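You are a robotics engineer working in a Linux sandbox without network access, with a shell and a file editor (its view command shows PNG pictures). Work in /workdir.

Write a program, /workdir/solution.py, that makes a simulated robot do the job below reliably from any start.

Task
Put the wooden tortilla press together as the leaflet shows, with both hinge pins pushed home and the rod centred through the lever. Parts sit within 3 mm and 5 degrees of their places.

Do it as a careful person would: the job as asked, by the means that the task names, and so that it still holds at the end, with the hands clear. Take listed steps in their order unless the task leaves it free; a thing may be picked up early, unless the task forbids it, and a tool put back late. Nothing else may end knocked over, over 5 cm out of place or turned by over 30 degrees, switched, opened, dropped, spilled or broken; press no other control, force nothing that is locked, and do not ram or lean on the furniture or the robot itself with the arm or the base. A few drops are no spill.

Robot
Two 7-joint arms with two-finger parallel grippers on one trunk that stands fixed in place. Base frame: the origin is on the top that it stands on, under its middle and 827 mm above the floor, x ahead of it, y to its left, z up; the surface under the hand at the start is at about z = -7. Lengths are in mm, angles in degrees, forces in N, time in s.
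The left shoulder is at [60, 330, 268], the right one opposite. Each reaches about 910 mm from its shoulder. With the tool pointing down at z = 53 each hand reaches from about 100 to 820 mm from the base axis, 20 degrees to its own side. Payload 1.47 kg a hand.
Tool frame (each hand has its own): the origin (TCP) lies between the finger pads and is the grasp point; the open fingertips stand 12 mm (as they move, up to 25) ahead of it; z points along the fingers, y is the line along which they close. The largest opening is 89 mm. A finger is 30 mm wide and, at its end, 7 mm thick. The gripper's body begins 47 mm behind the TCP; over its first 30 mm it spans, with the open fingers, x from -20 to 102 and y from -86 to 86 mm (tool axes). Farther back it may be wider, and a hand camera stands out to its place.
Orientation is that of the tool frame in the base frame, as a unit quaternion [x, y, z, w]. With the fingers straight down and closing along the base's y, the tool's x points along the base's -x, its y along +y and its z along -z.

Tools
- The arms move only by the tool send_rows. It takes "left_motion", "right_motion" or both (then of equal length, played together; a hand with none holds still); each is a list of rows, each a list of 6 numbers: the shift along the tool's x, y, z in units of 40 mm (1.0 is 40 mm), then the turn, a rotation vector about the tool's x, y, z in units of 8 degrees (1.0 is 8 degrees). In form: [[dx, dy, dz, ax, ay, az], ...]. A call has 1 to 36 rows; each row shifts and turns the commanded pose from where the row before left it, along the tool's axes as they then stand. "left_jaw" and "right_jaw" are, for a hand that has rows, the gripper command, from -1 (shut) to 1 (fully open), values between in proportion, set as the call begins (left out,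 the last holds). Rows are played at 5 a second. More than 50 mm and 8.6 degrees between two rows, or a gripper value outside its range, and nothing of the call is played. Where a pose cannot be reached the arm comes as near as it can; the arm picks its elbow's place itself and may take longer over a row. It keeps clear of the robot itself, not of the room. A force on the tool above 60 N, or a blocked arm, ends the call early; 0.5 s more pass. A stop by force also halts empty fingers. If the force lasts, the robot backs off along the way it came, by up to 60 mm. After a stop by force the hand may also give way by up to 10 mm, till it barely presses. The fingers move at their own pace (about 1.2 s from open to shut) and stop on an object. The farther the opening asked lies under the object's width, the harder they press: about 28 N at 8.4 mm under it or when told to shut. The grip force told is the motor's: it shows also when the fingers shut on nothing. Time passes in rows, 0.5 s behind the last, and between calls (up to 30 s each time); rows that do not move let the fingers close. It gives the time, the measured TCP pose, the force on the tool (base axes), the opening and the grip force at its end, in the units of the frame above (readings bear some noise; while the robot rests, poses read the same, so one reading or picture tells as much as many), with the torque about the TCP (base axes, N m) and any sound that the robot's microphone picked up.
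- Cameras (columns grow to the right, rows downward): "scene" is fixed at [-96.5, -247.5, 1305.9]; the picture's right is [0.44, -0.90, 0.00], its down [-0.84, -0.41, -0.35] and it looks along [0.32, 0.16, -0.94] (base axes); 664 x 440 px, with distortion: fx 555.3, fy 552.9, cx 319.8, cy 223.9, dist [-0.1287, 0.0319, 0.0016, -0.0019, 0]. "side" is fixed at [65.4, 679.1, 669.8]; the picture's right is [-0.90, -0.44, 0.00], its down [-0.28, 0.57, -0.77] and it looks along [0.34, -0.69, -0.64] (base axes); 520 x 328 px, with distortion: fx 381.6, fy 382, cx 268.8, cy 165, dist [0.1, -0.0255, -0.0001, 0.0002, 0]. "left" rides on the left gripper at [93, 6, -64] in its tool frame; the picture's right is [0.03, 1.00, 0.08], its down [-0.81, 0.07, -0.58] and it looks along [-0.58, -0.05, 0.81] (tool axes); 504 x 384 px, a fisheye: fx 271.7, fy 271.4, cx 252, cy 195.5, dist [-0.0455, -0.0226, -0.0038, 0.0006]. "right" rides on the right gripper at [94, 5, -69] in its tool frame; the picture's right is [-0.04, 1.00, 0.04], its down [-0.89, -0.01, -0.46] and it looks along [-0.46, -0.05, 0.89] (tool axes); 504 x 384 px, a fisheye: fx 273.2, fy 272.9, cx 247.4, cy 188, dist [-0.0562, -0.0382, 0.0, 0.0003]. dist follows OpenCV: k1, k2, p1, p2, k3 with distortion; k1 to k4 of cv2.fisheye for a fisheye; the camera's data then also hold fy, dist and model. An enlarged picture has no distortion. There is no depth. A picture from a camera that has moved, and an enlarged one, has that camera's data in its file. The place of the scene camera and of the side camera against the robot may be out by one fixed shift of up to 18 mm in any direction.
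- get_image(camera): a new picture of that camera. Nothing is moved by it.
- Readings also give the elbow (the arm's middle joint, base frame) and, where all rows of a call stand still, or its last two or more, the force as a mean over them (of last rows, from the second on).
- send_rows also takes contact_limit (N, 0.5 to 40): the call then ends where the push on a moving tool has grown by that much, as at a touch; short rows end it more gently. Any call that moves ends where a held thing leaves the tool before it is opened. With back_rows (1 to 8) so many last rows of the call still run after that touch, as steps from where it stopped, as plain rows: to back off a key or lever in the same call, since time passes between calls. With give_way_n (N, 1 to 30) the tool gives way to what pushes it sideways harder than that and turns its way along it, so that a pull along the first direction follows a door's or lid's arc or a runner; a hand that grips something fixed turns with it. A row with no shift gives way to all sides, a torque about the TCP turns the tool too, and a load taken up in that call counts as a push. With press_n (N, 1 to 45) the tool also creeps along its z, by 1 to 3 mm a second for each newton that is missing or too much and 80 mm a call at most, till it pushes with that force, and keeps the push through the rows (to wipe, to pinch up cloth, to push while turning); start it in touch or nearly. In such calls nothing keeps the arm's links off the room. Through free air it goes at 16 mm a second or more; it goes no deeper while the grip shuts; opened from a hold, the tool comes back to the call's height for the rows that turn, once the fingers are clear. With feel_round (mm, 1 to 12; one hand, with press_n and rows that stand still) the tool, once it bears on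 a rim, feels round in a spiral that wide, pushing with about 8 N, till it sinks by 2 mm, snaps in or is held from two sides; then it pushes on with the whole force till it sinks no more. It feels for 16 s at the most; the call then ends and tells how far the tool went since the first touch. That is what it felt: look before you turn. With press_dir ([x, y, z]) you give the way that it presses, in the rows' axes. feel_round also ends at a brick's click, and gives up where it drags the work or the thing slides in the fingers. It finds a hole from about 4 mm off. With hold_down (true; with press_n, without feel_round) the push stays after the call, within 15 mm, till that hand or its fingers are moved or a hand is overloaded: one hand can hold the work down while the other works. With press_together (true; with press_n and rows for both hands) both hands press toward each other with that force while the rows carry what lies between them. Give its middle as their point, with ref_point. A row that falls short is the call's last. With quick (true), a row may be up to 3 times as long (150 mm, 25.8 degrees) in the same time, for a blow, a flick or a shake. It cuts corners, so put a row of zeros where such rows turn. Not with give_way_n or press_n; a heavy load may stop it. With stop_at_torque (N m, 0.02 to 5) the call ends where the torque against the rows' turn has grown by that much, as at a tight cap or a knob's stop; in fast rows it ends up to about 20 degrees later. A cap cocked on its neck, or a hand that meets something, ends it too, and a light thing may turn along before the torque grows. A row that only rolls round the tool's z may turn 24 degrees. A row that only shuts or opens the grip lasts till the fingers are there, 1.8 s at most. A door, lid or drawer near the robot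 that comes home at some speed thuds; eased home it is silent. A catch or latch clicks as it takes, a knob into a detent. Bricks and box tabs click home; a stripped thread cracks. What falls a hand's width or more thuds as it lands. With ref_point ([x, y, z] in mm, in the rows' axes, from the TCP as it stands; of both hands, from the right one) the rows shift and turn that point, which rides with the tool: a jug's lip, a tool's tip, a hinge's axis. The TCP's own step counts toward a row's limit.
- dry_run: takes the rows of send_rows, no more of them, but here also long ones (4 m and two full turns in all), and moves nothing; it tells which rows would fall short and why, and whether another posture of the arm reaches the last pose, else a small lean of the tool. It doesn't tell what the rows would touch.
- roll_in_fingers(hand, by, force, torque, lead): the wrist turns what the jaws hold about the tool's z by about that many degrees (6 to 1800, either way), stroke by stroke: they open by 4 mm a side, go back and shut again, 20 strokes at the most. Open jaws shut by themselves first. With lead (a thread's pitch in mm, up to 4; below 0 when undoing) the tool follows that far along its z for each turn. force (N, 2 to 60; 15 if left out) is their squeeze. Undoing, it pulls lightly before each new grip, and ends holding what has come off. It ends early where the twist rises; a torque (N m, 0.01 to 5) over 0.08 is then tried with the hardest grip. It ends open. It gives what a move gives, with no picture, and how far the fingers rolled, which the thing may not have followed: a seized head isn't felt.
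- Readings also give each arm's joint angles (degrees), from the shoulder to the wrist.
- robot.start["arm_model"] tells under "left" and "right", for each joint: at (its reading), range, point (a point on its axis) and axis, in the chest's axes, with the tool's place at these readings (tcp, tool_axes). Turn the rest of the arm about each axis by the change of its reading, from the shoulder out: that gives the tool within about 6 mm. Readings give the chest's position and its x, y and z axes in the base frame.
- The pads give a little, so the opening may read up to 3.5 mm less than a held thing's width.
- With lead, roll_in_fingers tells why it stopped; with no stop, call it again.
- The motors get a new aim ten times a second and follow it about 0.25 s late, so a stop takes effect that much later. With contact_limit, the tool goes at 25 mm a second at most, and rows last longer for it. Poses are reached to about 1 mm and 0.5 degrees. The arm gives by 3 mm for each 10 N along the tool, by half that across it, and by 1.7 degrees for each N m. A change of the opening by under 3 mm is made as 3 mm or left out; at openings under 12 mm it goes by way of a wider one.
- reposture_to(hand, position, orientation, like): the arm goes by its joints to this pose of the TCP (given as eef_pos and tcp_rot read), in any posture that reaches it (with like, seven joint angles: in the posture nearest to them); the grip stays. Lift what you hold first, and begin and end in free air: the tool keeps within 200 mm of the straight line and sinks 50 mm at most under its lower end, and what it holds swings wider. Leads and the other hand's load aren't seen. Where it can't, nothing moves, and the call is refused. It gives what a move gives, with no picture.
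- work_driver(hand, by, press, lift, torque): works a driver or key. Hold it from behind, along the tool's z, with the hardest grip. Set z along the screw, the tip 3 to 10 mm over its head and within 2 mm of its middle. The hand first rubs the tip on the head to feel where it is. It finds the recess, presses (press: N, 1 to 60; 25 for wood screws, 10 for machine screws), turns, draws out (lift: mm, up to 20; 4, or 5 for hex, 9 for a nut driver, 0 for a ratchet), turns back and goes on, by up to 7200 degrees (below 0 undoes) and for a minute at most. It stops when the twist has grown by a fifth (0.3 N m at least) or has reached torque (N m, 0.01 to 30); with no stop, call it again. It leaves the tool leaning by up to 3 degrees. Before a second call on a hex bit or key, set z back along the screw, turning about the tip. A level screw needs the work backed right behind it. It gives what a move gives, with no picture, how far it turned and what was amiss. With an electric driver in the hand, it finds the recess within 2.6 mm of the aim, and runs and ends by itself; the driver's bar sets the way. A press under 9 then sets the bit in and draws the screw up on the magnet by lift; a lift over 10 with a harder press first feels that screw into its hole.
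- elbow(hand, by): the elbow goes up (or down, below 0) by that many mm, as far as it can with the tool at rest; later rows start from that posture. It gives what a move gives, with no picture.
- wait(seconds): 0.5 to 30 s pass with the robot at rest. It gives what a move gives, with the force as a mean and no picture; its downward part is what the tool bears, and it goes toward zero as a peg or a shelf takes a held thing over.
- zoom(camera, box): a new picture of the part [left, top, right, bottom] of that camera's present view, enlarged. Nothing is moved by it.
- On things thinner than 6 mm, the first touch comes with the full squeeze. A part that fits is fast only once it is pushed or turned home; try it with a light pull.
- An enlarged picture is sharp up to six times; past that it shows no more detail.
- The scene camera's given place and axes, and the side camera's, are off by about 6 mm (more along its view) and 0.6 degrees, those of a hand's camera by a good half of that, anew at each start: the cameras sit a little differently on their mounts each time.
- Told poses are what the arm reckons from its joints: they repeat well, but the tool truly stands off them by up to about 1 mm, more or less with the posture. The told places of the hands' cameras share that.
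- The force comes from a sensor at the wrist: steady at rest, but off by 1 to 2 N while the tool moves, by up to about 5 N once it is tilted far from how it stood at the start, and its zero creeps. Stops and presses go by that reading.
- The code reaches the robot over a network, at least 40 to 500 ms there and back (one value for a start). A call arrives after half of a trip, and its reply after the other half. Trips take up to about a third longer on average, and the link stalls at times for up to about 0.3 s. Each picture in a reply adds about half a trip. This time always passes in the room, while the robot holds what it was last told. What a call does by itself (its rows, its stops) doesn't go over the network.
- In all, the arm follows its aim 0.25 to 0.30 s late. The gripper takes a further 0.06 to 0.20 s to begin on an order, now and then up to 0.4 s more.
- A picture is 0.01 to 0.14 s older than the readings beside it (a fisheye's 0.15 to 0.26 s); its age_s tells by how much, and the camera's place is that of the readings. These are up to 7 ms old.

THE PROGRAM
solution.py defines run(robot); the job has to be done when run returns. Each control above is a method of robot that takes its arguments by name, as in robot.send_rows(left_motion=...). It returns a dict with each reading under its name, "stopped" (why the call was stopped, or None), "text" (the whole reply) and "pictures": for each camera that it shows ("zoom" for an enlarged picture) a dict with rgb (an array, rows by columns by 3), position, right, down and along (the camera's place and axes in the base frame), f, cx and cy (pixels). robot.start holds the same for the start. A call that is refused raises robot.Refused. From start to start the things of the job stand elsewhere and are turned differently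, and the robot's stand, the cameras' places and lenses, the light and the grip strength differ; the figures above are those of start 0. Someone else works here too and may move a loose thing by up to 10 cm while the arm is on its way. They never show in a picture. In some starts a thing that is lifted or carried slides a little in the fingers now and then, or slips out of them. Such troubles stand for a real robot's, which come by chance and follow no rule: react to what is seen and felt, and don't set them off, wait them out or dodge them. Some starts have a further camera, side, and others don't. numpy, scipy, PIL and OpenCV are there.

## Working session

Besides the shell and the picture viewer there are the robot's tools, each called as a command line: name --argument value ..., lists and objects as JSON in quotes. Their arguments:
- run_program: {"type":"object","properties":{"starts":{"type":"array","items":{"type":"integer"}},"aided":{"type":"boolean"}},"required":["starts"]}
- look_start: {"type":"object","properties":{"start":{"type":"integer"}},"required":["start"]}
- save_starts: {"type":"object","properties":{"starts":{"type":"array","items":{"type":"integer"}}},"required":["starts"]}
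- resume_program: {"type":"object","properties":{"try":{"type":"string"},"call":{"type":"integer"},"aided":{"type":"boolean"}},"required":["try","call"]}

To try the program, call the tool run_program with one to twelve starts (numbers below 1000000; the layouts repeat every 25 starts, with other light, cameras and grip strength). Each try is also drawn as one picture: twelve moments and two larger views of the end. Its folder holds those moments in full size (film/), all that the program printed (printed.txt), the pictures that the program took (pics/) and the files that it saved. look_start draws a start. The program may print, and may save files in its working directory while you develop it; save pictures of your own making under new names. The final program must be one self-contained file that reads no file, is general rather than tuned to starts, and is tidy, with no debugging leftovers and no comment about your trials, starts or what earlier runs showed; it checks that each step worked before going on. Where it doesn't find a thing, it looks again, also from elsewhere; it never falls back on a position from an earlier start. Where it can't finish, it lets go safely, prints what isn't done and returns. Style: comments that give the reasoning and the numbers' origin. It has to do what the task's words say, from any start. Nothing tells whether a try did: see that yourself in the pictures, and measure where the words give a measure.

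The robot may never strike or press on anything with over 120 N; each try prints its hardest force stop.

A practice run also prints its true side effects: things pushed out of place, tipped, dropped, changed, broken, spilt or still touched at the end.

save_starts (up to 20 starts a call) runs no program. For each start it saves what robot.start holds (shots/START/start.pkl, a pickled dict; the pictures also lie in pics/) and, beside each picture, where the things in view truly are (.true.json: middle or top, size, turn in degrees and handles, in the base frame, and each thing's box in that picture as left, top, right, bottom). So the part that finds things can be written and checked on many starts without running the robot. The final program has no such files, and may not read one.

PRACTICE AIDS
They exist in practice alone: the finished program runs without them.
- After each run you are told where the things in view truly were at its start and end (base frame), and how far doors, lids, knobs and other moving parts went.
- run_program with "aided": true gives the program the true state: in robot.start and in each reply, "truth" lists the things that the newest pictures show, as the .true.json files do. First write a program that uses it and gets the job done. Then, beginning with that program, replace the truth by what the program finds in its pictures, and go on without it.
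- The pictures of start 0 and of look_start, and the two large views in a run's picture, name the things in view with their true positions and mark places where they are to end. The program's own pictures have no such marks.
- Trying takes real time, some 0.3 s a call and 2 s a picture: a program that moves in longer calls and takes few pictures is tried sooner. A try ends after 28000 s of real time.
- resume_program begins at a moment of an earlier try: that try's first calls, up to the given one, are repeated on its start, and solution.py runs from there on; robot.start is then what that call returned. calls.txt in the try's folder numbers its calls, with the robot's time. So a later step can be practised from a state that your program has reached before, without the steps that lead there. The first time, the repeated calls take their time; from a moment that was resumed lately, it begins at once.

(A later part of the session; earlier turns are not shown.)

```bash
cd /workdir && sed -n 1,290p src/g_plan.py
```

```text
# ---------------------------------------------------------------------------
# Where parts belong, and how to hold them
# ---------------------------------------------------------------------------

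class Seat:
    """A part's place in the base's frame; it goes in along its own axis `way`, by `depth` mm."""

    def __init__(self, kind, T, way, depth):
        self.kind, self.T, self.way, self.depth = kind, T, way, depth


Grasp = namedtuple("Grasp", "T width cost")  # the tool in the part's frame; width 0 is a push
Goal = namedtuple("Goal", "T run seat")  # where a part is left, and its last stretch in its own frame
Move = namedtuple("Move", "cost hand part grasp opening goal")

STEEPEST = 62  # picking with more of a lean, the cable box would touch the table
HEADROOM = 135  # the finished press stands 114 mm above the table


def leaflet_steps(s):
    """The leaflet's steps 2 to 7 (step 1 is the base, which lies ready)."""
    def pair(kind, x, y, z, way, depth):
        return [Seat(kind, shift(side * x * s, y * s, z * s) @ turn(Z, 90 + 90 * side), way, depth * s)
                for side in (-1, 1)]

    def single(kind, y, z, way, depth):
        return pair(kind, 0, y, z, way, depth)[:1]

    return {"short posts in the wide-set mortises": pair("short post", 68, 110.5, 21, -Z, 18),
            "plate between the short posts": single("plate", 20.9, 38, -Z, 30),
            "hinge pins pushed home": pair("pin", 64.5, 110.5, 28.3, X, 48),
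            "tall posts in the close-set mortises": pair("tall post", 22.75, -112, 43, -Z, 18),
            "lever between the tall posts": single("lever", -2, 72, -Z, 28),
            "rod centred through the lever": single("rod", -112, 72.2, X, 79.8)}


def symmetries(kind):
    """Turns of a part that leave it looking the same."""
    flips = (0,) if kind in ("base", "plate", "lever", "pin") else (0, 180)
    rolls = range(-60, 61, 15) if kind in ROUND else (0,)
    return [turn(Z, flip) @ turn(X, roll) for flip in flips for roll in rolls]


def nearest_form(kind, wanted, T):
    """Of the poses that look the same as `wanted`, the one nearest to T."""
    best = max((wanted @ S for S in symmetries(kind)), key=lambda P: np.trace(P[:3, :3].T @ T[:3, :3]))
    return best @ turn(X, offset(best, T)[3]) if kind in ROUND else best


def reach(shape, way):
    """How far a shape reaches from its origin along one of its own directions."""
    return extent(placed(pose(), shape.boxes), way)[1]


def holds(part):
    """Where a part can be pinched: the box between the pads, the spot aimed at, a cost, and
    planes (normal, least distance) that the fingertips must not cross."""
    boxes, up = part.shape.boxes, part.T[2, :3]
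    face = boxes[2 * (part.kind == "plate")]
    floor = -reach(part.shape, -up)

    def line(cylinder):
        """A cylinder touches the pads along a line, which has to lie 2.5 mm inside them."""
        return box((cylinder[0, 0] + 3, cylinder[1, 0]), cylinder[1, 1], 2.5)

    if part.kind == "pin":
        # Best with the pads short of the head's inner face: then it goes home in one push.
        neck, (rest,) = face[1, 0], resting_poses("pin", part.shape)
        ground = rest[2, :3], 1.5 - rest[2, 3]
        return [(line(face), (neck - 12, 0, 3.5), 0, [ground, (-X, 1.5 - neck)]),
                (line(face), (neck - 2, 0, 6), 0.5, [ground]),
                *[(line(boxes[1]), (neck + x, 0, 6), 1, [ground, (X, neck + 3)]) for x in (12, 28)]]
    if part.kind == "rod":
        # Off the middle, so that more of it goes in, yet between its cradles; else it lies flat.
        return [(line(face), (side * x, 0, 4), cost, limits) for side in (-1, 1)
                for x, cost, limits in ((5, 0, []), (5, 1, [(up, floor + 1)]), (22, 1, [(up, floor + 1)]))]
    limits = [(up, floor + 2.5), (Z, face[0, 2] + 3)]
    if part.kind == "plate":
        return [(face, face.mean(0), 0, limits)]
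    if part.kind == "lever":
        return [(face, (0, y, 0), abs(y) / 25, limits) for y in range(-76, 77, 19)]
    if up[2] < -0.7:  # a post on its head is laid on one of its sides next
        return [(face, (0, 0, 6), 0, [limits[0]] + [(side, 1 - reach(part.shape, side)) for side in (X, -X, Y, -Y)])]
    top = face[1, 2] - 12
    return [(face, (0, 0, z), (top - z) / 100, limits) for z in np.arange(top, face[0, 2] + 15, -22)]


def grasps(part, step):
    """Ways to pinch a part as it lies, with the tool leaning by multiples of `step` degrees."""
    yaws = (0, 90, 180, 270) if "post" in part.kind else (90, 270) if part.kind == "lever" else (0, 180)
    rolls = [turn(X, by) for by in np.arange(-30, 31, step) if part.kind in ROUND or not by]
    rolls += [turn(Y, 90)] * (part.kind == "lever")
    for (face, spot, cost, limits), yaw, roll, pitch in itertools.product(holds(part), yaws, rolls,
                                                                          np.arange(-180, 180, step)):
        G = roll @ turn(Z, yaw) @ DOWN @ turn(Y, pitch)
        if lean(part.T @ G) > STEEPEST:
            continue
        across = np.abs(G[:3, 1]).argmax()
        width = face[1, across] - face[0, across]
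        x, y, z = G[:3, :3].T
        tip = spot + 11 * z
        for normal, least in 3 * limits:
            short = least - (tip @ normal - 15.3 * abs(x @ normal) - (width / 2 + 12) * abs(y @ normal))
            way = unit(normal - (normal @ y) * y)
            tip = tip + way * max(short, 0) / max(way @ normal, 0.1)
        G[:3, 3] = tip - fingertip(width) * z
        touching = np.stack(np.meshgrid(*(face[:, i].mean() if i == across else np.linspace(*face[:, i], 40)
                                          for i in range(3))), -1)
        on_pad = (np.abs((touching - tip) @ x) < 15) & (np.abs((touching - tip) @ z + 19.5) < 19.5)
        share = on_pad.mean() * np.diff(face, axis=0).prod() / width / (70 if part.kind in ROUND else 600)  # mm²
        if share > 0.3:
            # A pin that slides back under its push should slide into the pads, not out at their tips.
            yield Grasp(G, width, cost + 2 * max(0, 1 - share) + 4 * max(0, -z[0]) * (part.kind == "pin"))


def pushes(part, way):
    """Ways to set the side of the shut fingers, 7 mm above their tips, behind a round part."""
    for yaw, roll, pitch in itertools.product((0, 180), range(-30, 31, 15), range(-30, 31, 15)):
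        G = turn(X, roll) @ turn(Z, yaw) @ DOWN @ turn(Y, pitch)
        G[:3, 3] = -way * (reach(part.shape, -way) + 15.3 / np.cos(np.radians(pitch))) - (fingertip(0) - 7) * G[:3, 2]
        yield Grasp(G, 0, (pitch / 25) ** 2)


def way_in(goal):
    """A part's poses from the start of its run to where it is left."""
    return [goal.T @ pose(at=-share * goal.run) for share in (1, 0.5, 0)]


# ---------------------------------------------------------------------------
# Free space: postures, routes and viewpoints
# ---------------------------------------------------------------------------

def between_arms(first, second):
    """What is left between two arms' bulks beyond the robot's own margin of about 20 mm, up to 15 mm."""
    (balls, solids), (other_balls, other_solids) = first, second
    return min((cdist(balls[:, :3], other_balls[:, :3]) - balls[:, 3:] - other_balls[:, 3]).min(),
               from_balls(solids, other_balls) - 4, from_balls(other_solids, balls) - 4,
               clearance(solids, other_solids, 35) - 20)


class Bench:
    """What is known of the table and the things on it, and the room that they leave."""

    def __init__(self, hands):
        self.hands = hands
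        self.table, self.scale, self.shapes = -7.0, 1.0, make_shapes(1.0)
        self.fixed, self.press, self.loose = [], [], []  # press: the base, then what is mounted
        self.doubted = []  # parts that a close look did not find, or that lay where no hand gets
        # The robot's own mast, and the round columns of its arms on their square plates.
        self.trunk = placed(pose(), np.array([box(32, 32, (0, 900)), box(62, 62, (0, 40))] + [
            box(x, y, (-30, top)) + (*hand.shoulder[:2], 0) for hand in hands
            for x, y, top in ((66, 40, 330), (40, 66, 330), (66, 66, 1))]))
        self.parked = {self.other(hand): hand.bulk(hand.parked) for hand in hands}

    @property
    def base(self):
        return self.press[0]

    def other(self, hand):
        return self.hands[hand is self.hands[0]]

    def things(self, without=()):
        return [t for t in self.fixed + self.press + self.loose if t not in without]

    def solids(self, without=()):
        table = placed(shift(z=self.table), np.array([box((-100, 1100), 500, (-40, 0))]))
        return np.concatenate([table, self.trunk] + [t.solids() for t in self.things(without)])

    def put_press(self, T):
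        change = T @ inv(self.base.T)
        for thing in self.press:
            thing.T = change @ thing.T

    def seats(self):
        return [seat for seats in leaflet_steps(self.scale).values() for seat in seats]

    def from_seat(self, part, seat):
        return offset(nearest_form(part.kind, self.base.T @ seat.T, part.T), part.T)

    def misfit(self, part, seat):
        """How far a part is from a seat: sideways, in height, and in degrees."""
        step = self.from_seat(part, seat)
        return np.array([np.linalg.norm(step[:2]), abs(step[2]), np.linalg.norm(step[3:])])

    def engaged(self, part, seat):
        """Whether a part is somewhere on its way into a seat."""
        step = self.from_seat(part, seat)
        along = step[:3] @ seat.way
        return part.kind == seat.kind and abs(along) < seat.depth - 2 \
            and np.linalg.norm(step[:3] - along * seat.way) < 7 and np.linalg.norm(step[3:]) < 15

    def seat_of(self, part):
        return next((seat for seat in self.seats() if self.engaged(part, seat)), None)

    def aloft(self, hand, T, load=None):
        """The pose straight above T at which the hand and its load pass over everything."""
        return raised(T, self.table + HEADROOM - extent(hand.solids(T, 30, load))[0])

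    def inward(self, point):
        """The shortest way from a point to over the board's middle part. The table ends with the board."""
        board, = [t for t in self.fixed if t.kind == "board"]
        along = carry(inv(board.T), point)[0]
        return (np.clip(along, -270, 270) - along) * board.T[:3, 0]

    def postures(self, hand, path, obstacles):
        """The series of postures for a path of tool poses that leave the arm room, each with its cost."""
        if any(max(gap(path[0], T)) < 5 for T in hand.refused):
            return
        for postures, cost in hand.arm.solve(path, hand.q):
            if min(clearance(hand.forearm(q), obstacles) for q in postures) > 3:
                room = between_arms(hand.bulk(postures), self.parked[hand])
                if room > -10:  # the robot mostly allows that much less than is reckoned here
                    yield postures, cost + (max(0, 4 - room) / 5) ** 2

    def posture(self, hand, path, obstacles):
        return next(self.postures(hand, path, obstacles), (None, np.inf))

    def viewpoints(self, hand, points, radius, liked, eyes, others):
        """Postures, with the tool near the `liked` pose, from which the camera sees most of the points,
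        and sees them from another side than the earlier `eyes` did; the best first."""
        target, _ = ball(points)
        heading = np.degrees(np.arctan2(-liked[0, 1], liked[1, 1]))
        stances = [liked] + [turn(Z, heading + yaw) @ DOWN @ tilt for yaw in (0, -45, 45, -90, 90, 180)
                             for tilt in (pose(), turn(Y, 20), turn(X, 20), turn(X, -20))]
        options = [self.aloft(hand, liked)]
        for stance, u, v in itertools.product(stances, (-0.35, 0, 0.35), (-0.45, -0.15, 0.15)):
            T = self.aloft(hand, stance)
            camera = T @ hand.mount
            ray = camera[:3, :3] @ unit(np.array([u, v, 1]))
            if ray[2] < -0.5:
                distance = max((target[2] - camera[2, 3]) / ray[2], radius / 0.55)
                options.append(pose(at=target - distance * ray - camera[:3, 3]) @ T)

        def merit(T):
            eye = (T @ hand.mount)[:3, 3]
            seen = 1 - hidden(points, eye, [gripper_in_sight(T, hand.width), *others]).mean()
            seen *= hand.window(T, target, radius)[1]
            apart = min([35] + [angle(eye - target, e - target) for e in eyes]) / 35
            distance, twist = gap(liked, T)
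            return seen * (1 + 2 * apart) - (max(0, angle(eye - target, Z) - 30) / 25) ** 2 - distance / 1500 - twist / 250

        obstacles = self.solids()
        for T in sorted(options, key=merit, reverse=True):
            if clearance(hand.solids(T, hand.width), obstacles, 16) > 15:
                postures, cost = self.posture(hand, [T], obstacles)
                if cost < 4 and between_arms(hand.bulk(postures, hand.width), self.parked[hand]) > 5:
                    yield postures[0]


class Route:
    """Finds the postures to pass so that an arm's swing meets nothing."""

    STEPS = np.array([4, 4, 4, 4, 7, 7, 12])  # degrees of each joint that move the hand by about 40 mm
    random = np.random.default_rng(0)

    def __init__(self, bench, hand, end):
        other = bench.other(hand)
        self.bench, self.hand, self.end = bench, hand, end
        self.obstacles, self.other = bench.solids(), other.bulk(other.q, other.width)
        wanted = 15, 12, HEADROOM, -15, 0  # but the way need not be much better than its ends
        self.least = np.min([wanted, self.margins(hand.q), self.margins(end)], 0) - (2, 3, 12, 15, 25)

    def margins(self, q):
        """The room to things and to the other arm, the height, how upright the tool is, and how far in its load."""
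        bench, hand, T = self.bench, self.hand, self.hand.arm.tool_at(q)
        solids = hand.solids(T, hand.width, hand.load)
        return (clearance(np.r_[solids, hand.forearm(q)], self.obstacles, 15),
                between_arms(hand.bulk(q, hand.width), self.other), extent(solids)[0] - bench.table,
                -lean(T), -np.linalg.norm(bench.inward(T[:3, 3])) if hand.load else 0)

    def advance(self, first, last):
        """The posture up to which the way from one to another is free. The robot refuses a
        swing that strays by about 200 mm from the straight line, or sags by 50."""
        path = np.linspace(first, last, int((np.abs(last - first) / self.STEPS).max()) + 2)
        tcp = self.hand.arm.forward(path)[0][:, :3, 3]
        for k in range(1, len(path)):
            strays = np.linalg.norm(tcp[:k + 1] - np.linspace(tcp[0], tcp[k], k + 1), axis=1).max() > 150
            if strays or tcp[:k, 2].min() < tcp[[0, k], 2].min() - 35 or (self.margins(path[k]) < self.least).any():
                return path[k - 1]
        return last

    def somewhere(self, spread):
        """A random posture about the straight way, with the hand above everything."""
        arm = self.hand.arm
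        while True:
            q = self.hand.q + self.random.random() * (self.end - self.hand.q)
            q += spread * self.STEPS * self.random.normal(size=7)
            T = arm.tool_at(q)
```

```bash
cd /workdir && sed -n 291,545p src/g_plan.py
```

```text
            T = max(T, raised(self.bench.aloft(self.hand, T, self.hand.load), 25), key=lambda T: T[2, 3])
            (q,), (reached,) = arm.toward(q[None], T, 8)
            if reached and arm.allows(q):
                return q
            spread += 0.1

    def grown(self):
        """Ways grow from both ends, one toward a random posture and the other after it, till they meet."""
        onward, backward = trees = [[self.hand.q]], [[self.end]]
        for k in range(600):
            aim = self.somewhere(min(0.3 + k / 25, 7))
            for tree in trees[::(-1) ** k]:
                way = min(tree, key=lambda way: np.linalg.norm((way[-1] - aim) / self.STEPS))
                aim = self.advance(way[-1], aim)
                tree.append(way + [aim])
            if onward[-1][-1] is backward[-1][-1]:
                if k > 20: note("  route took", k)  # dev
                return onward[-1] + backward[-1][-2::-1]
        raise NoWay("no free way for the arm")

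    def postures(self):
        """The way, with all corners cut that can be."""
        if self.advance(self.hand.q, self.end) is self.end:
            return [self.end]
        way, kept = self.grown(), [0]
        while kept[-1] < len(way) - 1:
            kept.append(next((k for k in range(len(way) - 1, kept[-1] + 1, -1)
                              if self.advance(way[kept[-1]], way[k]) is way[k]), kept[-1] + 1))
        return [way[k] for k in kept[1:]]


# ---------------------------------------------------------------------------
# Choosing the next move
# ---------------------------------------------------------------------------

def crowds(thing, points):
    """Whether a thing could be in the way of a hand that works at one of some points."""
    return any(box_distance(carry(inv(thing.T), point), thing.shape.boxes) < 110 for point in points)


class Planner:
    """Finds the next move toward some empty seats, for the bench as it now is. Costs add up
    from a weak hold, a leaning tool, little room and strained joints; a plain move costs about 1.
    `whim` scatters them, so that a move that failed is not just repeated."""

    def __init__(self, bench, seats, whim=0.0):
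        self.bench, self.seats, self.whim = bench, seats, whim
        self.random = np.random.default_rng(round(100 * whim))
        self.visits, self.braces = {}, {}
        self.step, self.dearest = 15, 14  # degrees between the leans tried, and the highest cost accepted

    def room(self, hand, path, width, obstacles):
        """The cost of the squeeze along a path near things, and how wide the fingers may open."""
        best = np.inf, None
        for spare, cost in ((16, 0), (8, 0.5)) if width else ((0, 0),):
            solids = np.concatenate([hand.solids(T, w) for T in path for w in (width, width + spare)])
            solids[:, 0, 2] += 2  # heights are known no better, and a grasp keeps off its part's floor anyway
            if cost < best[0] and clearance(solids, obstacles, 1) > 0.3:
                solids[:, 0, 2] += 5  # so that the top below the fingertips does not count
                beside = clearance(solids, obstacles, 8)
                if beside > 1.2:
                    best = min(best, (cost + (8 - beside) ** 2 / 40, width + spare))
        return best

    def visit(self, hand, part, grasp, goal, without):
        """The cost of picking a part up (without a goal) or leaving it at a goal, and the opening to use."""
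        bench = self.bench
        path = [T @ grasp.T for T in (way_in(goal) if goal else [part.T])]
        key = hand, round(grasp.width), *without, (np.round(path, 2) + 0.0).tobytes()
        if key not in self.visits:
            obstacles = bench.solids(without)
            cost, opening = self.room(hand, path, grasp.width, obstacles)
            if opening is not None:
                postures, strain = bench.posture(hand, [bench.aloft(hand, path[0], part.at(inv(grasp.T)))] + path, obstacles)
                cost += strain
                if postures is not None and goal and goal.seat and part.kind == "pin":
                    cost += next(self.brace(hand, goal, postures), [np.inf])[0] / 2
            self.visits[key] = cost, opening
        return self.visits[key]

    def stances(self, hand, side):
        """How a hand's shut fingers can press the work down while a pin is pushed toward the
        base's `side`: on the post of that side, which leaves the plate free to line up."""
        bench = self.bench
        leans = [pose()] + [turn(Z, bearing) @ turn(Y, side * by) @ turn(Z, -bearing)
                            for by in (20, 35) for bearing in (0, -50, 50, -100, 100)]
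        obstacles, found = bench.solids(), []
        for tilt, yaw in itertools.product(leans, range(0, 360, 90)):
            T = bench.base.T @ pose(at=np.array([68 * side, 110.5, 45]) * bench.scale) @ tilt @ turn(Z, yaw) @ DOWN
            lowest = np.clip(-20 * T[2, :2], -1, 1) * (13, 7)  # the corner of the tips that touches
            T = T @ shift(*-lowest, -fingertip(0))
            if clearance(hand.solids(raised(T, 9), 0), obstacles, 7) > 6:
                for postures, cost in itertools.islice(bench.postures(hand, [bench.aloft(hand, T), T], obstacles), 0, 5, 2):
                    found.append((cost + (lean(T) / 40) ** 2, postures[0], T, hand.bulk(postures)))
        return sorted(found, key=lambda stance: stance[0])

    def brace(self, hand, goal, postures):
        """The other hand's stances (cost, posture above, tool pose) that are clear of a pushing hand."""
        side = np.sign(self.bench.base.T[:3, 0] @ goal.T[:3, :3] @ goal.run)
        if (hand, side) not in self.braces:
            self.braces[hand, side] = self.stances(self.bench.other(hand), side)
        pusher = hand.bulk(postures[[0, 1, -1]])
        for cost, q, T, bulk in self.braces[hand, side]:
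            if between_arms(bulk, pusher) > 3:
                yield cost, q, T

    def seat_options(self, part, grasp):
        """The ways (grasp, goal) in which a part can go into one of the seats."""
        for seat, S in itertools.product(self.seats, symmetries(part.kind)):
            way = -seat.way if part.kind == "rod" and carry(grasp.T, (0, 0, 15))[0] > 0 else seat.way
            # Pads that would meet the post, which ends 17 mm above the bore, leave the rest of
            # the way to a push from behind.
            tip = fingertip(grasp.width)
            pads = extent(placed(grasp.T, np.array([box(15.3, 1, (tip - 25, tip))])), way)[1]
            short = max(0, pads + 1.2 + seat.depth - reach(part.shape, way)) if part.kind in ROUND else 0
            short += 2 * (short > 0)
            if not short or seat.depth - short > 20:
                yield (grasp._replace(cost=grasp.cost + (short > 0)),
                       Goal(self.bench.base.T @ seat.T @ S @ pose(at=-short * way), (seat.depth + 8 - short) * way, seat))

    def cheapest(self, part, options, without, bound, holder=None):
        """The cheapest of some (grasp, goal) pairs as a move, or None. `holder` has the part already."""
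        bench, best = self.bench, None
        around = [bench.trunk] + [t.solids() for t in bench.things(bench.press + without)
                                  if t.kind != "board" and not bench.seat_of(t)]
        options = [(grasp.cost + (lean(part.T @ grasp.T) / 40) ** 2 * (not holder) + (lean(goal.T @ grasp.T) / 40) ** 2
                    + self.whim * self.random.random(), grasp, goal)
                   for grasp, goal in options if lean(goal.T @ grasp.T) < 92]
        for (cost, grasp, goal), hand in itertools.product(sorted(options, key=lambda o: o[0]),
                                                           [holder] if holder else bench.hands):
            if cost > bound - 0.7:  # hardly any pair of visits costs less
                break
            opening = 0
            if grasp.width and not holder:
                picking, opening = self.visit(hand, part, grasp, None, without)
                cost += picking
                if cost > bound or clearance(hand.solids(part.T @ grasp.T, grasp.width + 16), part.solids(), 3) < 2:
                    continue
            cost += self.visit(hand, part, grasp, goal, without)[0]
            if cost < bound and all(clearance(part.at(T).solids(), np.concatenate(around), 2) > 1 for T in way_in(goal)):
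                best, bound = Move(cost, hand, part, grasp, opening, goal), cost
        return best

    def direct(self, part, without, bound):
        """A part straight into a seat; one that is stuck in it already is pushed the rest of the way."""
        for seat in self.seats:
            if part.kind in ROUND and self.bench.engaged(part, seat):
                T = nearest_form(part.kind, self.bench.base.T @ seat.T, part.T)
                way = X if part.kind == "pin" or offset(T, part.T)[0] < 0 else -X
                tail = -reach(part.shape, -way) * way
                goal = Goal(T, tail - carry(inv(T) @ part.T, tail) + 7 * way, seat)
                return self.cheapest(part, [(grasp, goal) for grasp in pushes(part, way)], without, bound)
        return self.cheapest(part, [o for grasp in grasps(part, self.step) for o in self.seat_options(part, grasp)], without, bound)

    def spots(self, part, supports, avoid=(), tipped=pose()):
        """Poses in which a part can be set down as it lay before, or `tipped` from that: at a few free
        places, from where both hands reach best outward, and away from the points to `avoid`."""
        bench, places, found = self.bench, [], []
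        up = (part.T @ tipped)[2, :3]
        rest = max(resting_poses(part.kind, part.shape, every=True), key=lambda T: T[2, :3] @ up)
        grid = sorted(itertools.product(range(220, 521, 20), range(-380, 381, 20)),
                      key=lambda p: np.hypot(p[0] - 400, p[1]))
        obstacles = bench.solids([part])
        low, high = part.shape.boxes.min((0, 1)) - 8, part.shape.boxes.max((0, 1)) + 8
        corners = np.array(list(itertools.product(*zip(low, high))))
        turns = [turn(Z, yaw) @ rest for yaw in range(0, 360, 45)]
        for place, support in itertools.product(np.array(grid), [t for t in bench.fixed + bench.press if t.kind in supports]):
            if len(places) > 5 or any(np.linalg.norm(place - p[:2]) < 90 for p in [*places, *avoid]):
                continue
            top, here = support.shape.boxes[0, 1, 2], []
            for T in shift(*place, support.T[2, 3] + top) @ np.array(turns):
                feet = carry(inv(support.T) @ T, corners) * (1, 1, 0) + (0, 0, top - 1)
                if box_distance(feet, support.shape.boxes).max() <= 0 and not crowds(part.at(T), avoid) \
                        and clearance(part.at(raised(T, 9)).solids(), obstacles, 8) > 7:
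                    here.append(T)
            if len(here) > 3:
                places.append(place)
                found += here
        return found

    def set_down(self, part, T, without, bound):
        goal = Goal(T, -10 * T[2, :3], None)
        return self.cheapest(part, [(grasp, goal) for grasp in grasps(part, self.step)], without, bound)

    def stages(self, part):
        """Poses at which a part may be left between two moves."""
        supports, up = ("board", "base", "plate"), part.T[2, :3]
        if part.kind == "lever" and abs(up[2]) < 0.7:
            # Only across an end of the plate's batten is there room for a finger under it, to right it.
            plate, = [t for t in self.bench.press if t.kind == "plate"]
            poses = [plate.T @ pose(at=np.array([x, -20.5, 34]) * self.bench.scale) @ turn(Z, yaw) @ turn(Y, roll)
                     for x, yaw, roll in itertools.product((-51, 51), range(0, 360, 30), (0, 180))]
            return [T for T in poses if clearance(part.at(raised(T, 4)).solids(), self.bench.solids([part]), 3) > 2]
        if "post" in part.kind and up[2] < -0.7:  # on its head: each move gives it a quarter turn
            return [T for axis in (X, -X, Y, -Y) for T in self.spots(part, supports, tipped=turn(axis, 90))]
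        return self.spots(part, supports)

    def staged(self, part, without, bound):
        """The first of two moves: to a spot where the part lies better for the second."""
        best, lifting = None, min([grasp.cost + self.visit(hand, part, grasp, None, without)[0]
                                   for grasp in grasps(part, self.step) for hand in self.bench.hands], default=np.inf)
        for tried, T in enumerate(self.stages(part) if lifting < bound - 4 else []):
            second = self.direct(part.at(T), without, bound - 2 - lifting)
            first = second and self.set_down(part, T, without, bound - 2 - second.cost)
            if first:
                best = first._replace(cost=first.cost + second.cost + 2)
                bound = best.cost - 0.5
            if best and best.cost - lifting < 5 + tried / 4:  # the longer the search, the less choosy
                break
        return best

    def best(self, parts, without=()):
        best = None
        for way, part in itertools.product((self.direct, self.staged), parts):
            if not best or way == self.direct or best.cost > 6:
                best = way(part, [part, *without], best.cost if best else self.dearest) or best
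        return best

    def aside(self, part, avoid):
        moves = (self.set_down(part, T, [part], self.dearest) for T in self.spots(part, ("board",), avoid))
        return min(itertools.islice(filter(None, moves), 8), key=lambda move: move.cost, default=None)

    def next_move(self):
        bench = self.bench
        parts = [t for t in bench.loose if t.kind == self.seats[0].kind]
        if not parts:
            raise Lost(f"a {self.seats[0].kind} is nowhere to be seen")
        parts = list(filter(bench.seat_of, parts)) or parts
        busy = [t.T[:3, 3] for t in parts] + [carry(bench.base.T @ s.T, -s.depth * s.way) for s in self.seats]
        for self.step, self.dearest in ((15, 14), (7.5, 25)):
            move = self.best(parts)
            # Otherwise some loose thing near the part or its seat has to be put aside first.
            for thing in bench.loose:
                if not move and crowds(thing, busy) and thing not in parts and self.best(parts, [thing]):
                    move = self.aside(thing, busy)
            if move:
                return move
        for part in parts:  # more may be possible from a free place
            if move := self.aside(part, busy):
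                return move
        bench.doubted += parts
        raise Lost(f"no hand can bring a {parts[0].kind} to its place")

    def put_back(self, hand, part):
        """Where to leave a part that is still in the fingers after a setback; best where it lay."""
        grasp = Grasp(inv(hand.load.T), hand.width, 0)
        for spots in ([part.T], self.spots(part, ("board",)), self.spots(part, ("base", "plate"))):
            move = self.cheapest(part, [(grasp, Goal(T, -10 * T[2, :3], None)) for T in spots], [part], 25, hand)
            if move:
                return move
        raise Trouble(f"no place to put the {part.kind} down")
```

```bash
cd /workdir && sed -n 1,270p src/h_job.py
```

```text
# ---------------------------------------------------------------------------
# The job
# ---------------------------------------------------------------------------

# Limits in mm sideways, mm in height (which is seen less well) and degrees; the task's are 3 mm and 5 degrees.
SEATED = 1.7, 2.5, 3.5  # for a part that has just been put in
IN_PLACE = 2.4, 3, 4.5  # later on, when the others have shifted it in its play
MOST_MOVES, MOST_SETBACKS = 24, 10  # for each step of the leaflet


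def landmarks(things, near=None, within=np.inf):
    """Some points on things' edges as seen from above, and the radius of a ball round them."""
    T = things[0].T
    points = carry(T, Group(things).outline(carry(inv(T), T[:3, 3] + 500 * Z))[:, :3])
    if near is not None:
        points = points[np.linalg.norm(points - near, axis=1) < within]
    points = points[::max(1, len(points) // 60)]
    return points, ball(points, 25)[1]


def seat_mouth(goal, part):
    """The point of a part at its goal, in its own frame, where it has to fit closely."""
    boxes = part.shape.boxes
    if part.kind == "plate":
        return boxes[1].mean(0)
    if part.kind == "lever":
        return np.array([0, boxes[0, 0, 1] + 13, 0])
    way = unit(goal.run)
    return way * (reach(part.shape, way) + 8) - goal.run


class Job:
    def __init__(self, robot):
        self.robot = robot
        self.hands = [Hand(robot, name) for name in HANDS]
        self.bench = Bench(self.hands)
        self.hand = self.hands[0]  # the one at work
        self.held = None  # the part in its fingers, with the pose at which it lay
        self.unseen = None  # a part that has been moved and not looked at since
        self.lost = True  # whether the bench has to be surveyed before the next move
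        self.surveyed = None  # where the base lay at the last survey
        self.asides = itertools.cycle((0, 35, -30))  # no survey repeats the places of the one before

    # -- getting about ------------------------------------------------------

    def swing(self, hand, q):
        """Go to a posture; tells whether there was a way."""
        try:
            if np.abs(q - hand.q).max() > 12 or max(gap(hand.T, hand.arm.tool_at(q))) > 2:
                for posture in Route(self.bench, hand, q).postures():
                    hand.swing(posture)
        except NoWay:
            note("  NOWAY", hand.name, hand.q.round(), q.round(), traceback.format_exc()[-40:-1])  # dev
            return False
        return True

    def go_above(self, path, load):
        """Swing to above the first pose of a path, in a posture that suits all of it."""
        bench, hand = self.bench, self.hand
        above = bench.aloft(hand, path[0], load)
        for postures, _ in itertools.islice(bench.postures(hand, [above] + path, bench.solids()), 4):
            if self.swing(hand, postures[0]) and hand.reaches(path):
                return postures
        hand.refused.append(above)
        raise NoWay("out of reach")

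    def rise(self, hand):
        above = self.bench.aloft(hand, hand.aim, hand.load)
        if above[2, 3] > hand.aim[2, 3] + 3:
            hand.glide(above)

    def lift(self):
        """Lift the load; where there is room, slanting away from the table's edge, lest it fall over that."""
        bench, hand = self.bench, self.hand
        inward = bench.inward(hand.aim[:3, 3])
        path = list(np.linspace(raised(hand.aim, 8), pose(at=inward) @ bench.aloft(hand, hand.aim, hand.load), 16))
        solids = np.concatenate([hand.solids(T, hand.width, hand.load) for T in path])
        if np.linalg.norm(inward) > 20 and clearance(solids, bench.solids(), 5) > 4 and hand.reaches(path[::15]):
            hand.glide(path[0])
            hand.glide(path[-1])
        self.rise(hand)

    def use(self, hand):
        """Let one hand have the table to itself: the other waits out to its side."""
        def park(hand):
            self.rise(hand)
            return self.swing(hand, hand.parked)

        other = self.bench.other(hand)
        if not park(other) and not (park(hand) and park(other)):  # it may be hemmed in
            raise NoWay("an arm cannot get out of the way")
        self.hand = hand

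    # -- looking ------------------------------------------------------------

    def overview(self, hand, aside):
        """Views of a hand's half of the table from 400 mm, overlapping by two thirds. The far
        row is seen leaning outward and the near row inward, which keeps the arm within its reach."""
        self.use(hand)
        hand.jaws(Hand.OPEN)
        views = []
        for row, (x, tilt) in enumerate(((210, 8), (375, 0), (540, -12))):
            for y in (360, 220, 75)[::(-1) ** row]:
                target = np.array([x + aside, hand.side * (y - aside), 0])
                T = turn(Y, tilt) @ turn(X, -8 * hand.side) @ turn(Z, 90 * hand.side) @ DOWN
                T[:3, 3] = target - T[:3, :3] @ (400 * turn(Y, -18)[:3, 2] + hand.mount[:3, 3])
                postures, _ = self.bench.posture(hand, [T], self.bench.solids())
                if postures is not None and self.swing(hand, postures[0]):
                    hand.rest()
                    if not hand.calibrated:
                        hand.calibrate()
                    views += hand.views(target, 225)
        return views

    def survey(self):
        """Find everything on the table anew; what is missing is looked for from other places too."""
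        overviews = []
        for _ in range(2):
            aside = next(self.asides)
            overviews += [self.overview(hand, aside) for hand in (self.hand, self.bench.other(self.hand))]
            keep_survey(self, overviews)  # dev
            missing = Stocktaking(self.bench, overviews).run()
            note("SURVEY", len(overviews), "missing", missing)  # dev
            if not missing:
                break
        if set(missing) - set(KIT):
            raise Lost(f"the {missing[0]} is nowhere to be seen")
        self.lost, self.unseen, self.surveyed = False, None, self.bench.base.T

    def look(self, points, radius, liked, without):
        """Views of some points from two well-spaced places."""
        hand, views = self.hand, []
        hand.jaws(Hand.OPEN)
        for _ in range(2):
            places = self.bench.viewpoints(hand, points, radius, liked, [view.T[:3, 3] for view in views],
                                           self.bench.things(without))
            if not any(self.swing(hand, q) for q in itertools.islice(places, 8)):
                raise NoWay("no place to look from")
            hand.rest()
            views += hand.views(ball(points)[0], radius)
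        return views

    def refit(self, part, views, doubt=3.0, guesses=(), seat=None):
        """Correct a part's pose from views, trying other `guesses` of it too. Heights are told poorly
        from above, so a part that fits about as well when level with its `seat` is taken to be so."""
        others, length = self.bench.things([part]), np.ptp(part.shape.boxes, axis=(0, 1)).max()

        def attempt(T, doubt):
            return fit_firmly(part.shape, T, views,
                              freedom(T, pose(), (doubt, doubt, 0.7), np.array([20, 20, 60 * doubt]) / length),
                              freedom(T, pose(), doubt, 70 * doubt / length), others)

        found = max((attempt(T, doubt) for T in [part.T, *guesses]), key=lambda f: f.score)
        if part.kind in ROUND:
            slid = attempt(lengthwise(part.shape, found.T, views, others), 1.0 if part.kind == "rod" else 3.0)
            found = slid if part.kind == "rod" or slid.score > found.score else found
        if seat:
            T = nearest_form(part.kind, self.bench.base.T @ seat.T, found.T)
            if part.kind in ROUND:
                T = lengthwise(part.shape, T @ shift(offset(T, found.T)[0]), views, others)
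            level = fit(part.shape, T, views, freedom(T, pose(), (1.2, 1.2, 0), (0, 0, 70 / length)), others)
            note("  level", round(level.score, 2), offset(T, level.T), "free", round(found.score, 2), offset(T, found.T))  # dev
            found = level if level.score > found.score - 0.1 else found
        note("refit", part.kind, len(views), round(found.score, 2), round(found.paint, 2), offset(part.T, found.T))  # dev
        show("refit", views, [part.at(found.T)], others)  # dev
        if found.score < FOUND or found.paint < PAINTED - 0.6 * (found.score > 0.6):  # glare may wash it out
            self.bench.doubted.append(part.at(part.T))
            raise Lost(f"the {part.kind} is not where it was")
        part.T = upright(part.kind, found.T)

    def refit_press(self, views, about, doubt=3.0):
        """Correct the pose of the base, and all that is mounted on it, from views. As the parts
        shift in their play, the base alone has the last word where two views show it."""
        bench = self.bench

        def attempt(things, doubt):
            T = bench.base.T
            height = doubt / 2 if len(views) > 1 else 0.15  # one view hardly tells it
            return fit(Group(things), T, views, freedom(T, pose(), (doubt, doubt, height), (0, 0, doubt / 4)),
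                       bench.things(things), carry(inv(T), about), most=450)

        found = attempt(bench.press, doubt)
        note("refit press", len(views), round(found.score, 2), offset(pose(bench.base.T[:3, :3], about), found.T @ inv(bench.base.T) @ pose(bench.base.T[:3, :3], about)))  # dev
        show("press", views, [t.at(found.T @ inv(bench.base.T) @ t.T) for t in bench.press], bench.things(bench.press))  # dev
        if found.score < FOUND - 0.1:
            raise Lost("the base is not where it was")
        bench.put_press(found.T)
        found = attempt([bench.base], 1.2)
        if len(views) > 1 and found.score > FOUND:
            note("  base alone", round(found.score, 2), offset(bench.base.T, found.T))  # dev
            bench.put_press(found.T)
        self.lost |= gap(self.surveyed, bench.base.T)[0] > 5  # the board and all on it may have slid along

    def glance(self, mouth):
        """With a load in hand, refit the press from the part of it that the camera sees nearest to a point."""
        bench, hand = self.bench, self.hand
        eye, T = (hand.T @ hand.mount)[:3, 3], bench.base.T
        points = carry(T, Group(bench.press).outline(carry(inv(T), eye))[::8, :3])
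        points = points[~hidden(points, eye, hand.in_sight(hand.T))]
        points = points[[hand.window(hand.T, point, 8)[1] > 0.99 for point in points]]
        distances = np.linalg.norm(points - mouth, axis=1)
        points = points[distances < distances.min(initial=np.inf) + 60]
        note("  glance", len(points))  # dev
        views = hand.views(*ball(points, 15)) if len(points) > 10 else []
        if views:
            self.refit_press(views, mouth, 1.2)

    def refit_load(self):
        """See how the part sits in the fingers, and tell whether that is still about as it was
        taken. The pads let it sag along their plane and swing about their middle."""
        hand, load = self.hand, self.hand.load
        hand.rest()
        points = carry(hand.T @ load.T, load.shape.outline(carry(inv(load.T), hand.mount[:3, 3]))[:, :3])
        views = hand.views(*((carry(hand.T, (45, 0, 25)), 100) if load.kind in FLAT else ball(points, 14)))
        if load.kind in FLAT:
            views += hand.views(carry(hand.T, (-50, 0, 10)), 80)
        for view in views:
            view.T, view.near = hand.mount, [gripper_in_sight(pose(), hand.width + 1)]
        pads, plumb = shift(z=15), turn(Y, np.degrees(np.arctan2(-hand.T[2, 0], -hand.T[2, 2])))

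        def attempt(swing, sag):
            # One view tells distance poorly, so the pose from the grasp stands unless the part has slid.
            T = pose(at=sag * plumb[:3, 2]) @ pads @ turn(Y, swing) @ inv(pads) @ load.T
            return fit_firmly(load.shape, T, views, freedom(T, pose(), (0.3, 0.2, 0.3), 0.2, 0.7),
                              freedom(T, plumb, (0.7, 0.4, 3), (0.5, 3, 0.7), 0.7),
                              about=carry(inv(T), pads[:3, 3]), tolerance=0.4, most=400)

        found = attempt(0, 0)
        if found.score < FOUND + 0.15:
            found = max([found] + [attempt(swing, sag) for swing in range(-32, 33, 8) for sag in (2, 8)],
                        key=lambda f: f.score - gap(f.T, load.T)[1] / 300)
        note("in hand", load.kind, round(found.score, 2), round(found.size, 3), offset(pads, found.T @ inv(load.T) @ pads))  # dev
        show("hand", views, [load.at(found.T)], [])  # dev
        steady = found.score > FOUND - 0.1 and gap(found.T, load.T)[1] < 10
        if found.score > FOUND - 0.1:
            load.T = found.T
        return steady

    def check(self, part):
        """See where a part has come to lie, and against the base if it was put into a seat."""
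        bench, seat = self.bench, self.bench.seat_of(part)
        self.use(self.hand)
        points, radius = landmarks([part])
        views = self.look(points, max(radius, 80), self.hand.aim, [part])
        guesses = []
        if seat:
            self.refit_press(views, part.T[:3, 3])
            guesses = [lengthwise(part.shape, part.T, views, bench.things([part])) if part.kind in ROUND
                       else nearest_form(part.kind, bench.base.T @ seat.T, part.T)]
        self.refit(part, views, guesses=guesses, seat=seat)
        self.unseen = None
        note("SEEN", part.kind, seat and bench.misfit(part, seat))  # dev

    # -- handling -----------------------------------------------------------

    def take(self, move):
        bench, hand, part, grasp = self.bench, move.hand, move.part, move.grasp
        planned = part.T
        views = self.look(*landmarks([part]), part.T @ grasp.T, [part])
        twins = [turn(X, 180)] * ("post" in part.kind) + [turn(Y, 90), turn(Y, -90)] * (part.kind == "lever")
        self.refit(part, views, guesses=[part.T @ twin for twin in twins])  # from far off they look alike
        if max(gap(nearest_form(part.kind, planned, part.T), part.T)) > 4:
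            raise Trouble(f"the {part.kind} lies otherwise than thought")
        pick = part.T @ grasp.T
        self.go_above([pick], part.at(inv(grasp.T)))
        over = extent(part.solids())[1] + 12 - extent(placed(pick, finger_boxes(move.opening)))[0]
        hand.lower(backed(pick, over), move.opening)
        hand.rest()
```

```bash
cd /workdir && sed -n 271,530p src/h_job.py
```

```text
        last = hand.views(carry(pick, (0, 0, 15)), 55)
        self.refit(part, views + last, 1.0)
        if Evidence(part.shape, part.T, last, 5, bench.things([part])).score(0.9)[0] < FOUND / 2:
            raise Lost(f"the {part.kind} has been moved")
        pick = part.T @ grasp.T
        hand.glide(backed(pick, over - 7))
        hand.lower(pick)
        hand.jaws(0)
        if not -4 < hand.width - grasp.width < 2:
            hand.jaws(move.opening)
            raise Lost(f"the fingers missed the {part.kind}")
        # The pads centre the part between them; in their plane it stays where it was.
        hand.load = part.at(nudge(offset(hand.T, pick) * [1, 0, 1, 0, 1, 0]) @ inv(grasp.T))
        hand.load_width, self.held = hand.width, part
        bench.loose.remove(part)

    def let_go(self):
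        hand, part = self.hand, self.held
        part.T = upright(part.kind, hand.T @ hand.load.T)
        hand.load, self.unseen = None, part
        self.bench.loose.append(part)
        hand.jaws(hand.width + 10)
        hand.glide(backed(hand.aim, 35))
        self.rise(hand)

    @contextlib.contextmanager
    def held_down(self, goal, postures):
        """A pin takes 6 to 14 N and the press slides at about 6, so meanwhile the other
        hand presses it down, giving way sideways so as not to drag it."""
        if goal.seat.kind != "pin":
            yield
            return
        helper = self.bench.other(self.hand)
        helper.jaws(0)
        for _, q, T in itertools.islice(Planner(self.bench, []).brace(self.hand, goal, postures), 8):
            if self.swing(helper, q) and helper.reaches([T]):
                break
        else:
            self.hand.refused.append(self.hand.arm.tool_at(postures[0]))
            raise NoWay("the other hand cannot hold the press")
        note("BRACE", helper.name, T[:3, 3], round(lean(T)))  # dev
        helper.lower(raised(T, 8))
        helper.press(-Z, 38, 17, give_way_n=2, hold_down=True)
        try:
            if abs(helper.T[2, 3] - T[2, 3]) > 5:
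                raise Lost("the other hand missed the press")
            yield
        finally:
            helper.press(-Z, 1, 10, give_way_n=2)
            self.use(self.hand)

    def insert(self, goal, feeling):
        """Move the load along the last stretch to its goal; tells whether it went in."""
        hand, kind = self.hand, self.held.kind
        way, length = unit(goal.run), np.linalg.norm(goal.run)
        start, mouth, inside, end = (goal.T @ pose(at=by * way) @ inv(hand.load.T)
                                     for by in (-length, 4 - length, 14 - length, 0 if kind == "rod" else 2))
        forward = goal.T[:3, :3] @ way

        def advance(aside):
            if kind == "pin":  # from 9 mm in it is fast, and can be pushed on from behind
                return hand.drive(end, 17) < length - 15
            for limit in (3, 5) if kind == "rod" else (4, 8, 12):  # passing a chamfer may take more than the first
                hand.glide(aside @ end, 8, contact_limit=limit)
                if (end - hand.T)[:3, 3] @ forward < 5.5:
                    return True
            return False

        # Plate and lever have a millimetre to spare on either side, no chamfer, and tilt in the fingers
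        # from about 5 N on; the rod would shove the press. So they touch lightly here and there till they pass.
        tries = [(0, 0, 0)] + [(by, 0, 0) for by in (1.3, -1.3, 2.6, -2.6) if kind in FLAT] \
            + [by * axis for axis in (Z, Y) for by in (1.8, -1.8) if kind == "rod"]
        for aside in (pose(at=goal.T[:3, :3] @ step) for step in tries):
            hand.glide(aside @ mouth)
            if kind in FLAT:
                hand.glide(aside @ inside, 3, contact_limit=2)
            if not hand.stopped and advance(aside):
                return True
            if feeling and "post" in kind:  # the other parts would be levered out of the fingers
                hand.press(forward, 8, 2, feel_round=5)
                if advance(pose(at=(hand.T - mouth)[:3, 3] * (1, 1, 0))):
                    return True
            hand.glide(aside @ mouth, 15)
        hand.glide(start, 15)
        return False

    def transfer(self, move):
        """Bring a part to its goal. A seat is looked at beforehand, while the hand is free to turn."""
        bench, hand, part, goal = self.bench, move.hand, move.part, move.goal
        if not goal.seat:
            if not hand.load:
                self.take(move)
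                self.lift()
            return self.set_down(goal)
        on_base, mouth = inv(bench.base.T) @ goal.T, carry(goal.T, seat_mouth(goal, part))
        views = self.look(*landmarks(bench.press, mouth, 110 if part.kind == "plate" else 60),
                          way_in(goal)[0] @ move.grasp.T, bench.press)
        self.refit_press(views, mouth)
        self.take(move)
        if part.kind in FLAT and (bench.misfit(part, goal.seat) < (7, 2.5, 5)).all():  # it only needs a shove
            hand.glide(bench.base.T @ on_base @ inv(hand.load.T), 4, contact_limit=4)
            return self.let_go()
        self.lift()

        def aim(at_seat=True):
            if not self.refit_load():
                raise Trouble(f"the {part.kind} has turned in the fingers")
            if at_seat:
                self.glance(mouth)
            return goal._replace(T=bench.base.T @ on_base)

        postures = self.go_above([T @ inv(hand.load.T) for T in way_in(goal)], hand.load)
        goal = aim()
        hand.lower(way_in(goal)[0] @ inv(hand.load.T))
        with self.held_down(goal, postures):
            for feeling in (False, True):
                if self.insert(aim(part.kind != "plate"), feeling):  # the plate now hides its seat
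                    return self.let_go()
            self.rise(hand)
            raise Trouble(f"the {part.kind} does not go in")

    def set_down(self, goal):
        hand = self.hand
        self.go_above([T @ inv(hand.load.T) for T in way_in(goal)], hand.load)
        self.refit_load()
        T = goal.T @ inv(hand.load.T)
        hand.glide(self.bench.aloft(hand, T, hand.load))
        hand.glide(raised(T, 12), 25, contact_limit=6)
        hand.glide(raised(T, -4), 6, contact_limit=4)
        self.let_go()

    def push(self, move):
        """Push a part that is stuck in its bore on with the shut fingers; a pin, till its head bears."""
        hand, part, goal = self.hand, move.part, move.goal
        start, _, end = path = [T @ move.grasp.T for T in way_in(goal)]
        forward = goal.T[:3, :3] @ unit(goal.run)
        hand.jaws(0)
        with self.held_down(goal, self.go_above(path, part.at(inv(move.grasp.T)))):
            hand.glide(start, 20, contact_limit=4)
            if not hand.stopped:
                if part.kind == "pin":
                    hand.drive(pose(at=3 * forward) @ end, 26)
                else:
                    hand.glide(end, 12, contact_limit=5)
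                part.T = pose(at=-max(0, (end - hand.T)[:3, 3] @ forward) * forward) @ goal.T
                self.unseen = part
                hand.glide(pose(at=-6 * forward) @ hand.aim)
            self.rise(hand)

    # -- the leaflet's steps ------------------------------------------------

    def empty(self, seats):
        """The seats that are not filled yet. Loose parts found seated join the press."""
        bench = self.bench
        for part, seat in itertools.product(list(bench.loose), seats):
            if part.kind == seat.kind and (bench.misfit(part, seat) < SEATED).all():
                bench.loose.remove(part)
                bench.press.append(part)
        return [seat for seat in seats if not any(bench.engaged(part, seat) for part in bench.press)]

    def make(self, move):
        note("MOVE", move.part.kind, move.hand.name, round(move.cost, 2), (move.part.T @ move.grasp.T)[:3, 3], "->", move.goal.T[:3, 3], bool(move.goal.seat), "lean", round(lean(move.part.T @ move.grasp.T)), round(lean(move.goal.T @ move.grasp.T)), move.grasp.T[:3, 3], move.grasp.T[:3, 0], move.opening)  # dev
        self.use(move.hand)
        if not move.grasp.width:
            self.push(move)
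        else:
            self.transfer(move)

    def mount(self, seats):
        """Fill some seats, starting afresh from what the cameras show after each setback."""
        setbacks = 0
        for _ in range(MOST_MOVES):
            try:
                for hand in self.hands:
                    hand.rest()
                    self.rise(hand)
                if self.lost and not self.hand.load:  # a load would be in the camera's way, and is put back first
                    self.survey()
                if self.unseen:
                    self.check(self.unseen)
                if not self.empty(seats):
                    return
                planner = Planner(self.bench, self.empty(seats), 0.5 * max(0, setbacks - 1))
                self.make(planner.put_back(self.hand, self.held) if self.hand.load else planner.next_move())
            except Trouble as trouble:
                note("TROUBLE", repr(trouble))  # dev
                setbacks, self.lost = setbacks + 1, self.lost or isinstance(trouble, Lost)
                if setbacks > MOST_SETBACKS:
                    raise
        raise Trouble("a part does not get to its place")

    def inspect(self):
        """Measure every part of the finished press; what has left its place counts as loose again."""
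        bench, views = self.bench, []
        for y in (110, -110):
            points, radius = landmarks(bench.press, carry(bench.base.T, (0, y, 40)), 115)
            views += self.look(points, radius, self.hand.aim, bench.press)
        self.refit_press(views, bench.base.T[:3, 3])
        for part in bench.press[1:]:
            seat = bench.seat_of(part)
            self.refit(part, views, 1.5, seat=seat)
            note("SEEN finally", part.kind, bench.misfit(part, seat))  # dev
            if (bench.misfit(part, seat) > IN_PLACE).any():
                bench.press.remove(part)
                bench.loose.append(part)

    def work(self):
        for _ in range(3):
            self.mount([])  # only takes stock, where that is needed
            for seats in leaflet_steps(self.bench.scale).values():
                self.mount(seats)
            try:
                self.inspect()
            except Trouble:
                note("TROUBLE in inspect", traceback.format_exc(1)[-80:])  # dev
                self.lost = True
            # Pins, rod and lever can be set right; the other parts are locked in by them.
            loose = {part.kind for part in self.bench.loose}
            if not self.lost and not loose or loose - {*ROUND, "lever"}:
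                return

    def withdraw(self):
        """Leave with empty hands, clear of the work. A load for which no place can be
        planned is lowered where it is, till it bears."""
        hand = self.hand
        with contextlib.suppress(Trouble):
            if hand.load:
                self.rise(hand)
                self.set_down(Planner(self.bench, []).put_back(hand, self.held).goal)
        with contextlib.suppress(Trouble):
            if hand.load:
                lowest = extent(hand.solids(hand.aim, hand.width, hand.load))[0]
                hand.glide(raised(hand.aim, self.bench.table - lowest - 3), 25, contact_limit=4)
                self.let_go()
        for hand in self.hands:
            with contextlib.suppress(Trouble):
                self.rise(hand)

    def undone(self):
        steps = leaflet_steps(self.bench.scale)
        return [step for step, seats in steps.items() if not self.bench.press or self.empty(seats)]


def run(robot):
    job = Job(robot)
    try:
        job.work()
    except (Trouble, robot.Refused) as trouble:
        print("Giving up:", trouble)
    finally:
        job.withdraw()
    note("DONE", job.undone())  # dev
    if job.undone():
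        print("Not done:", "; ".join(job.undone()))
    elif job.lost:
        print("Not done: the last check of the finished press")
```

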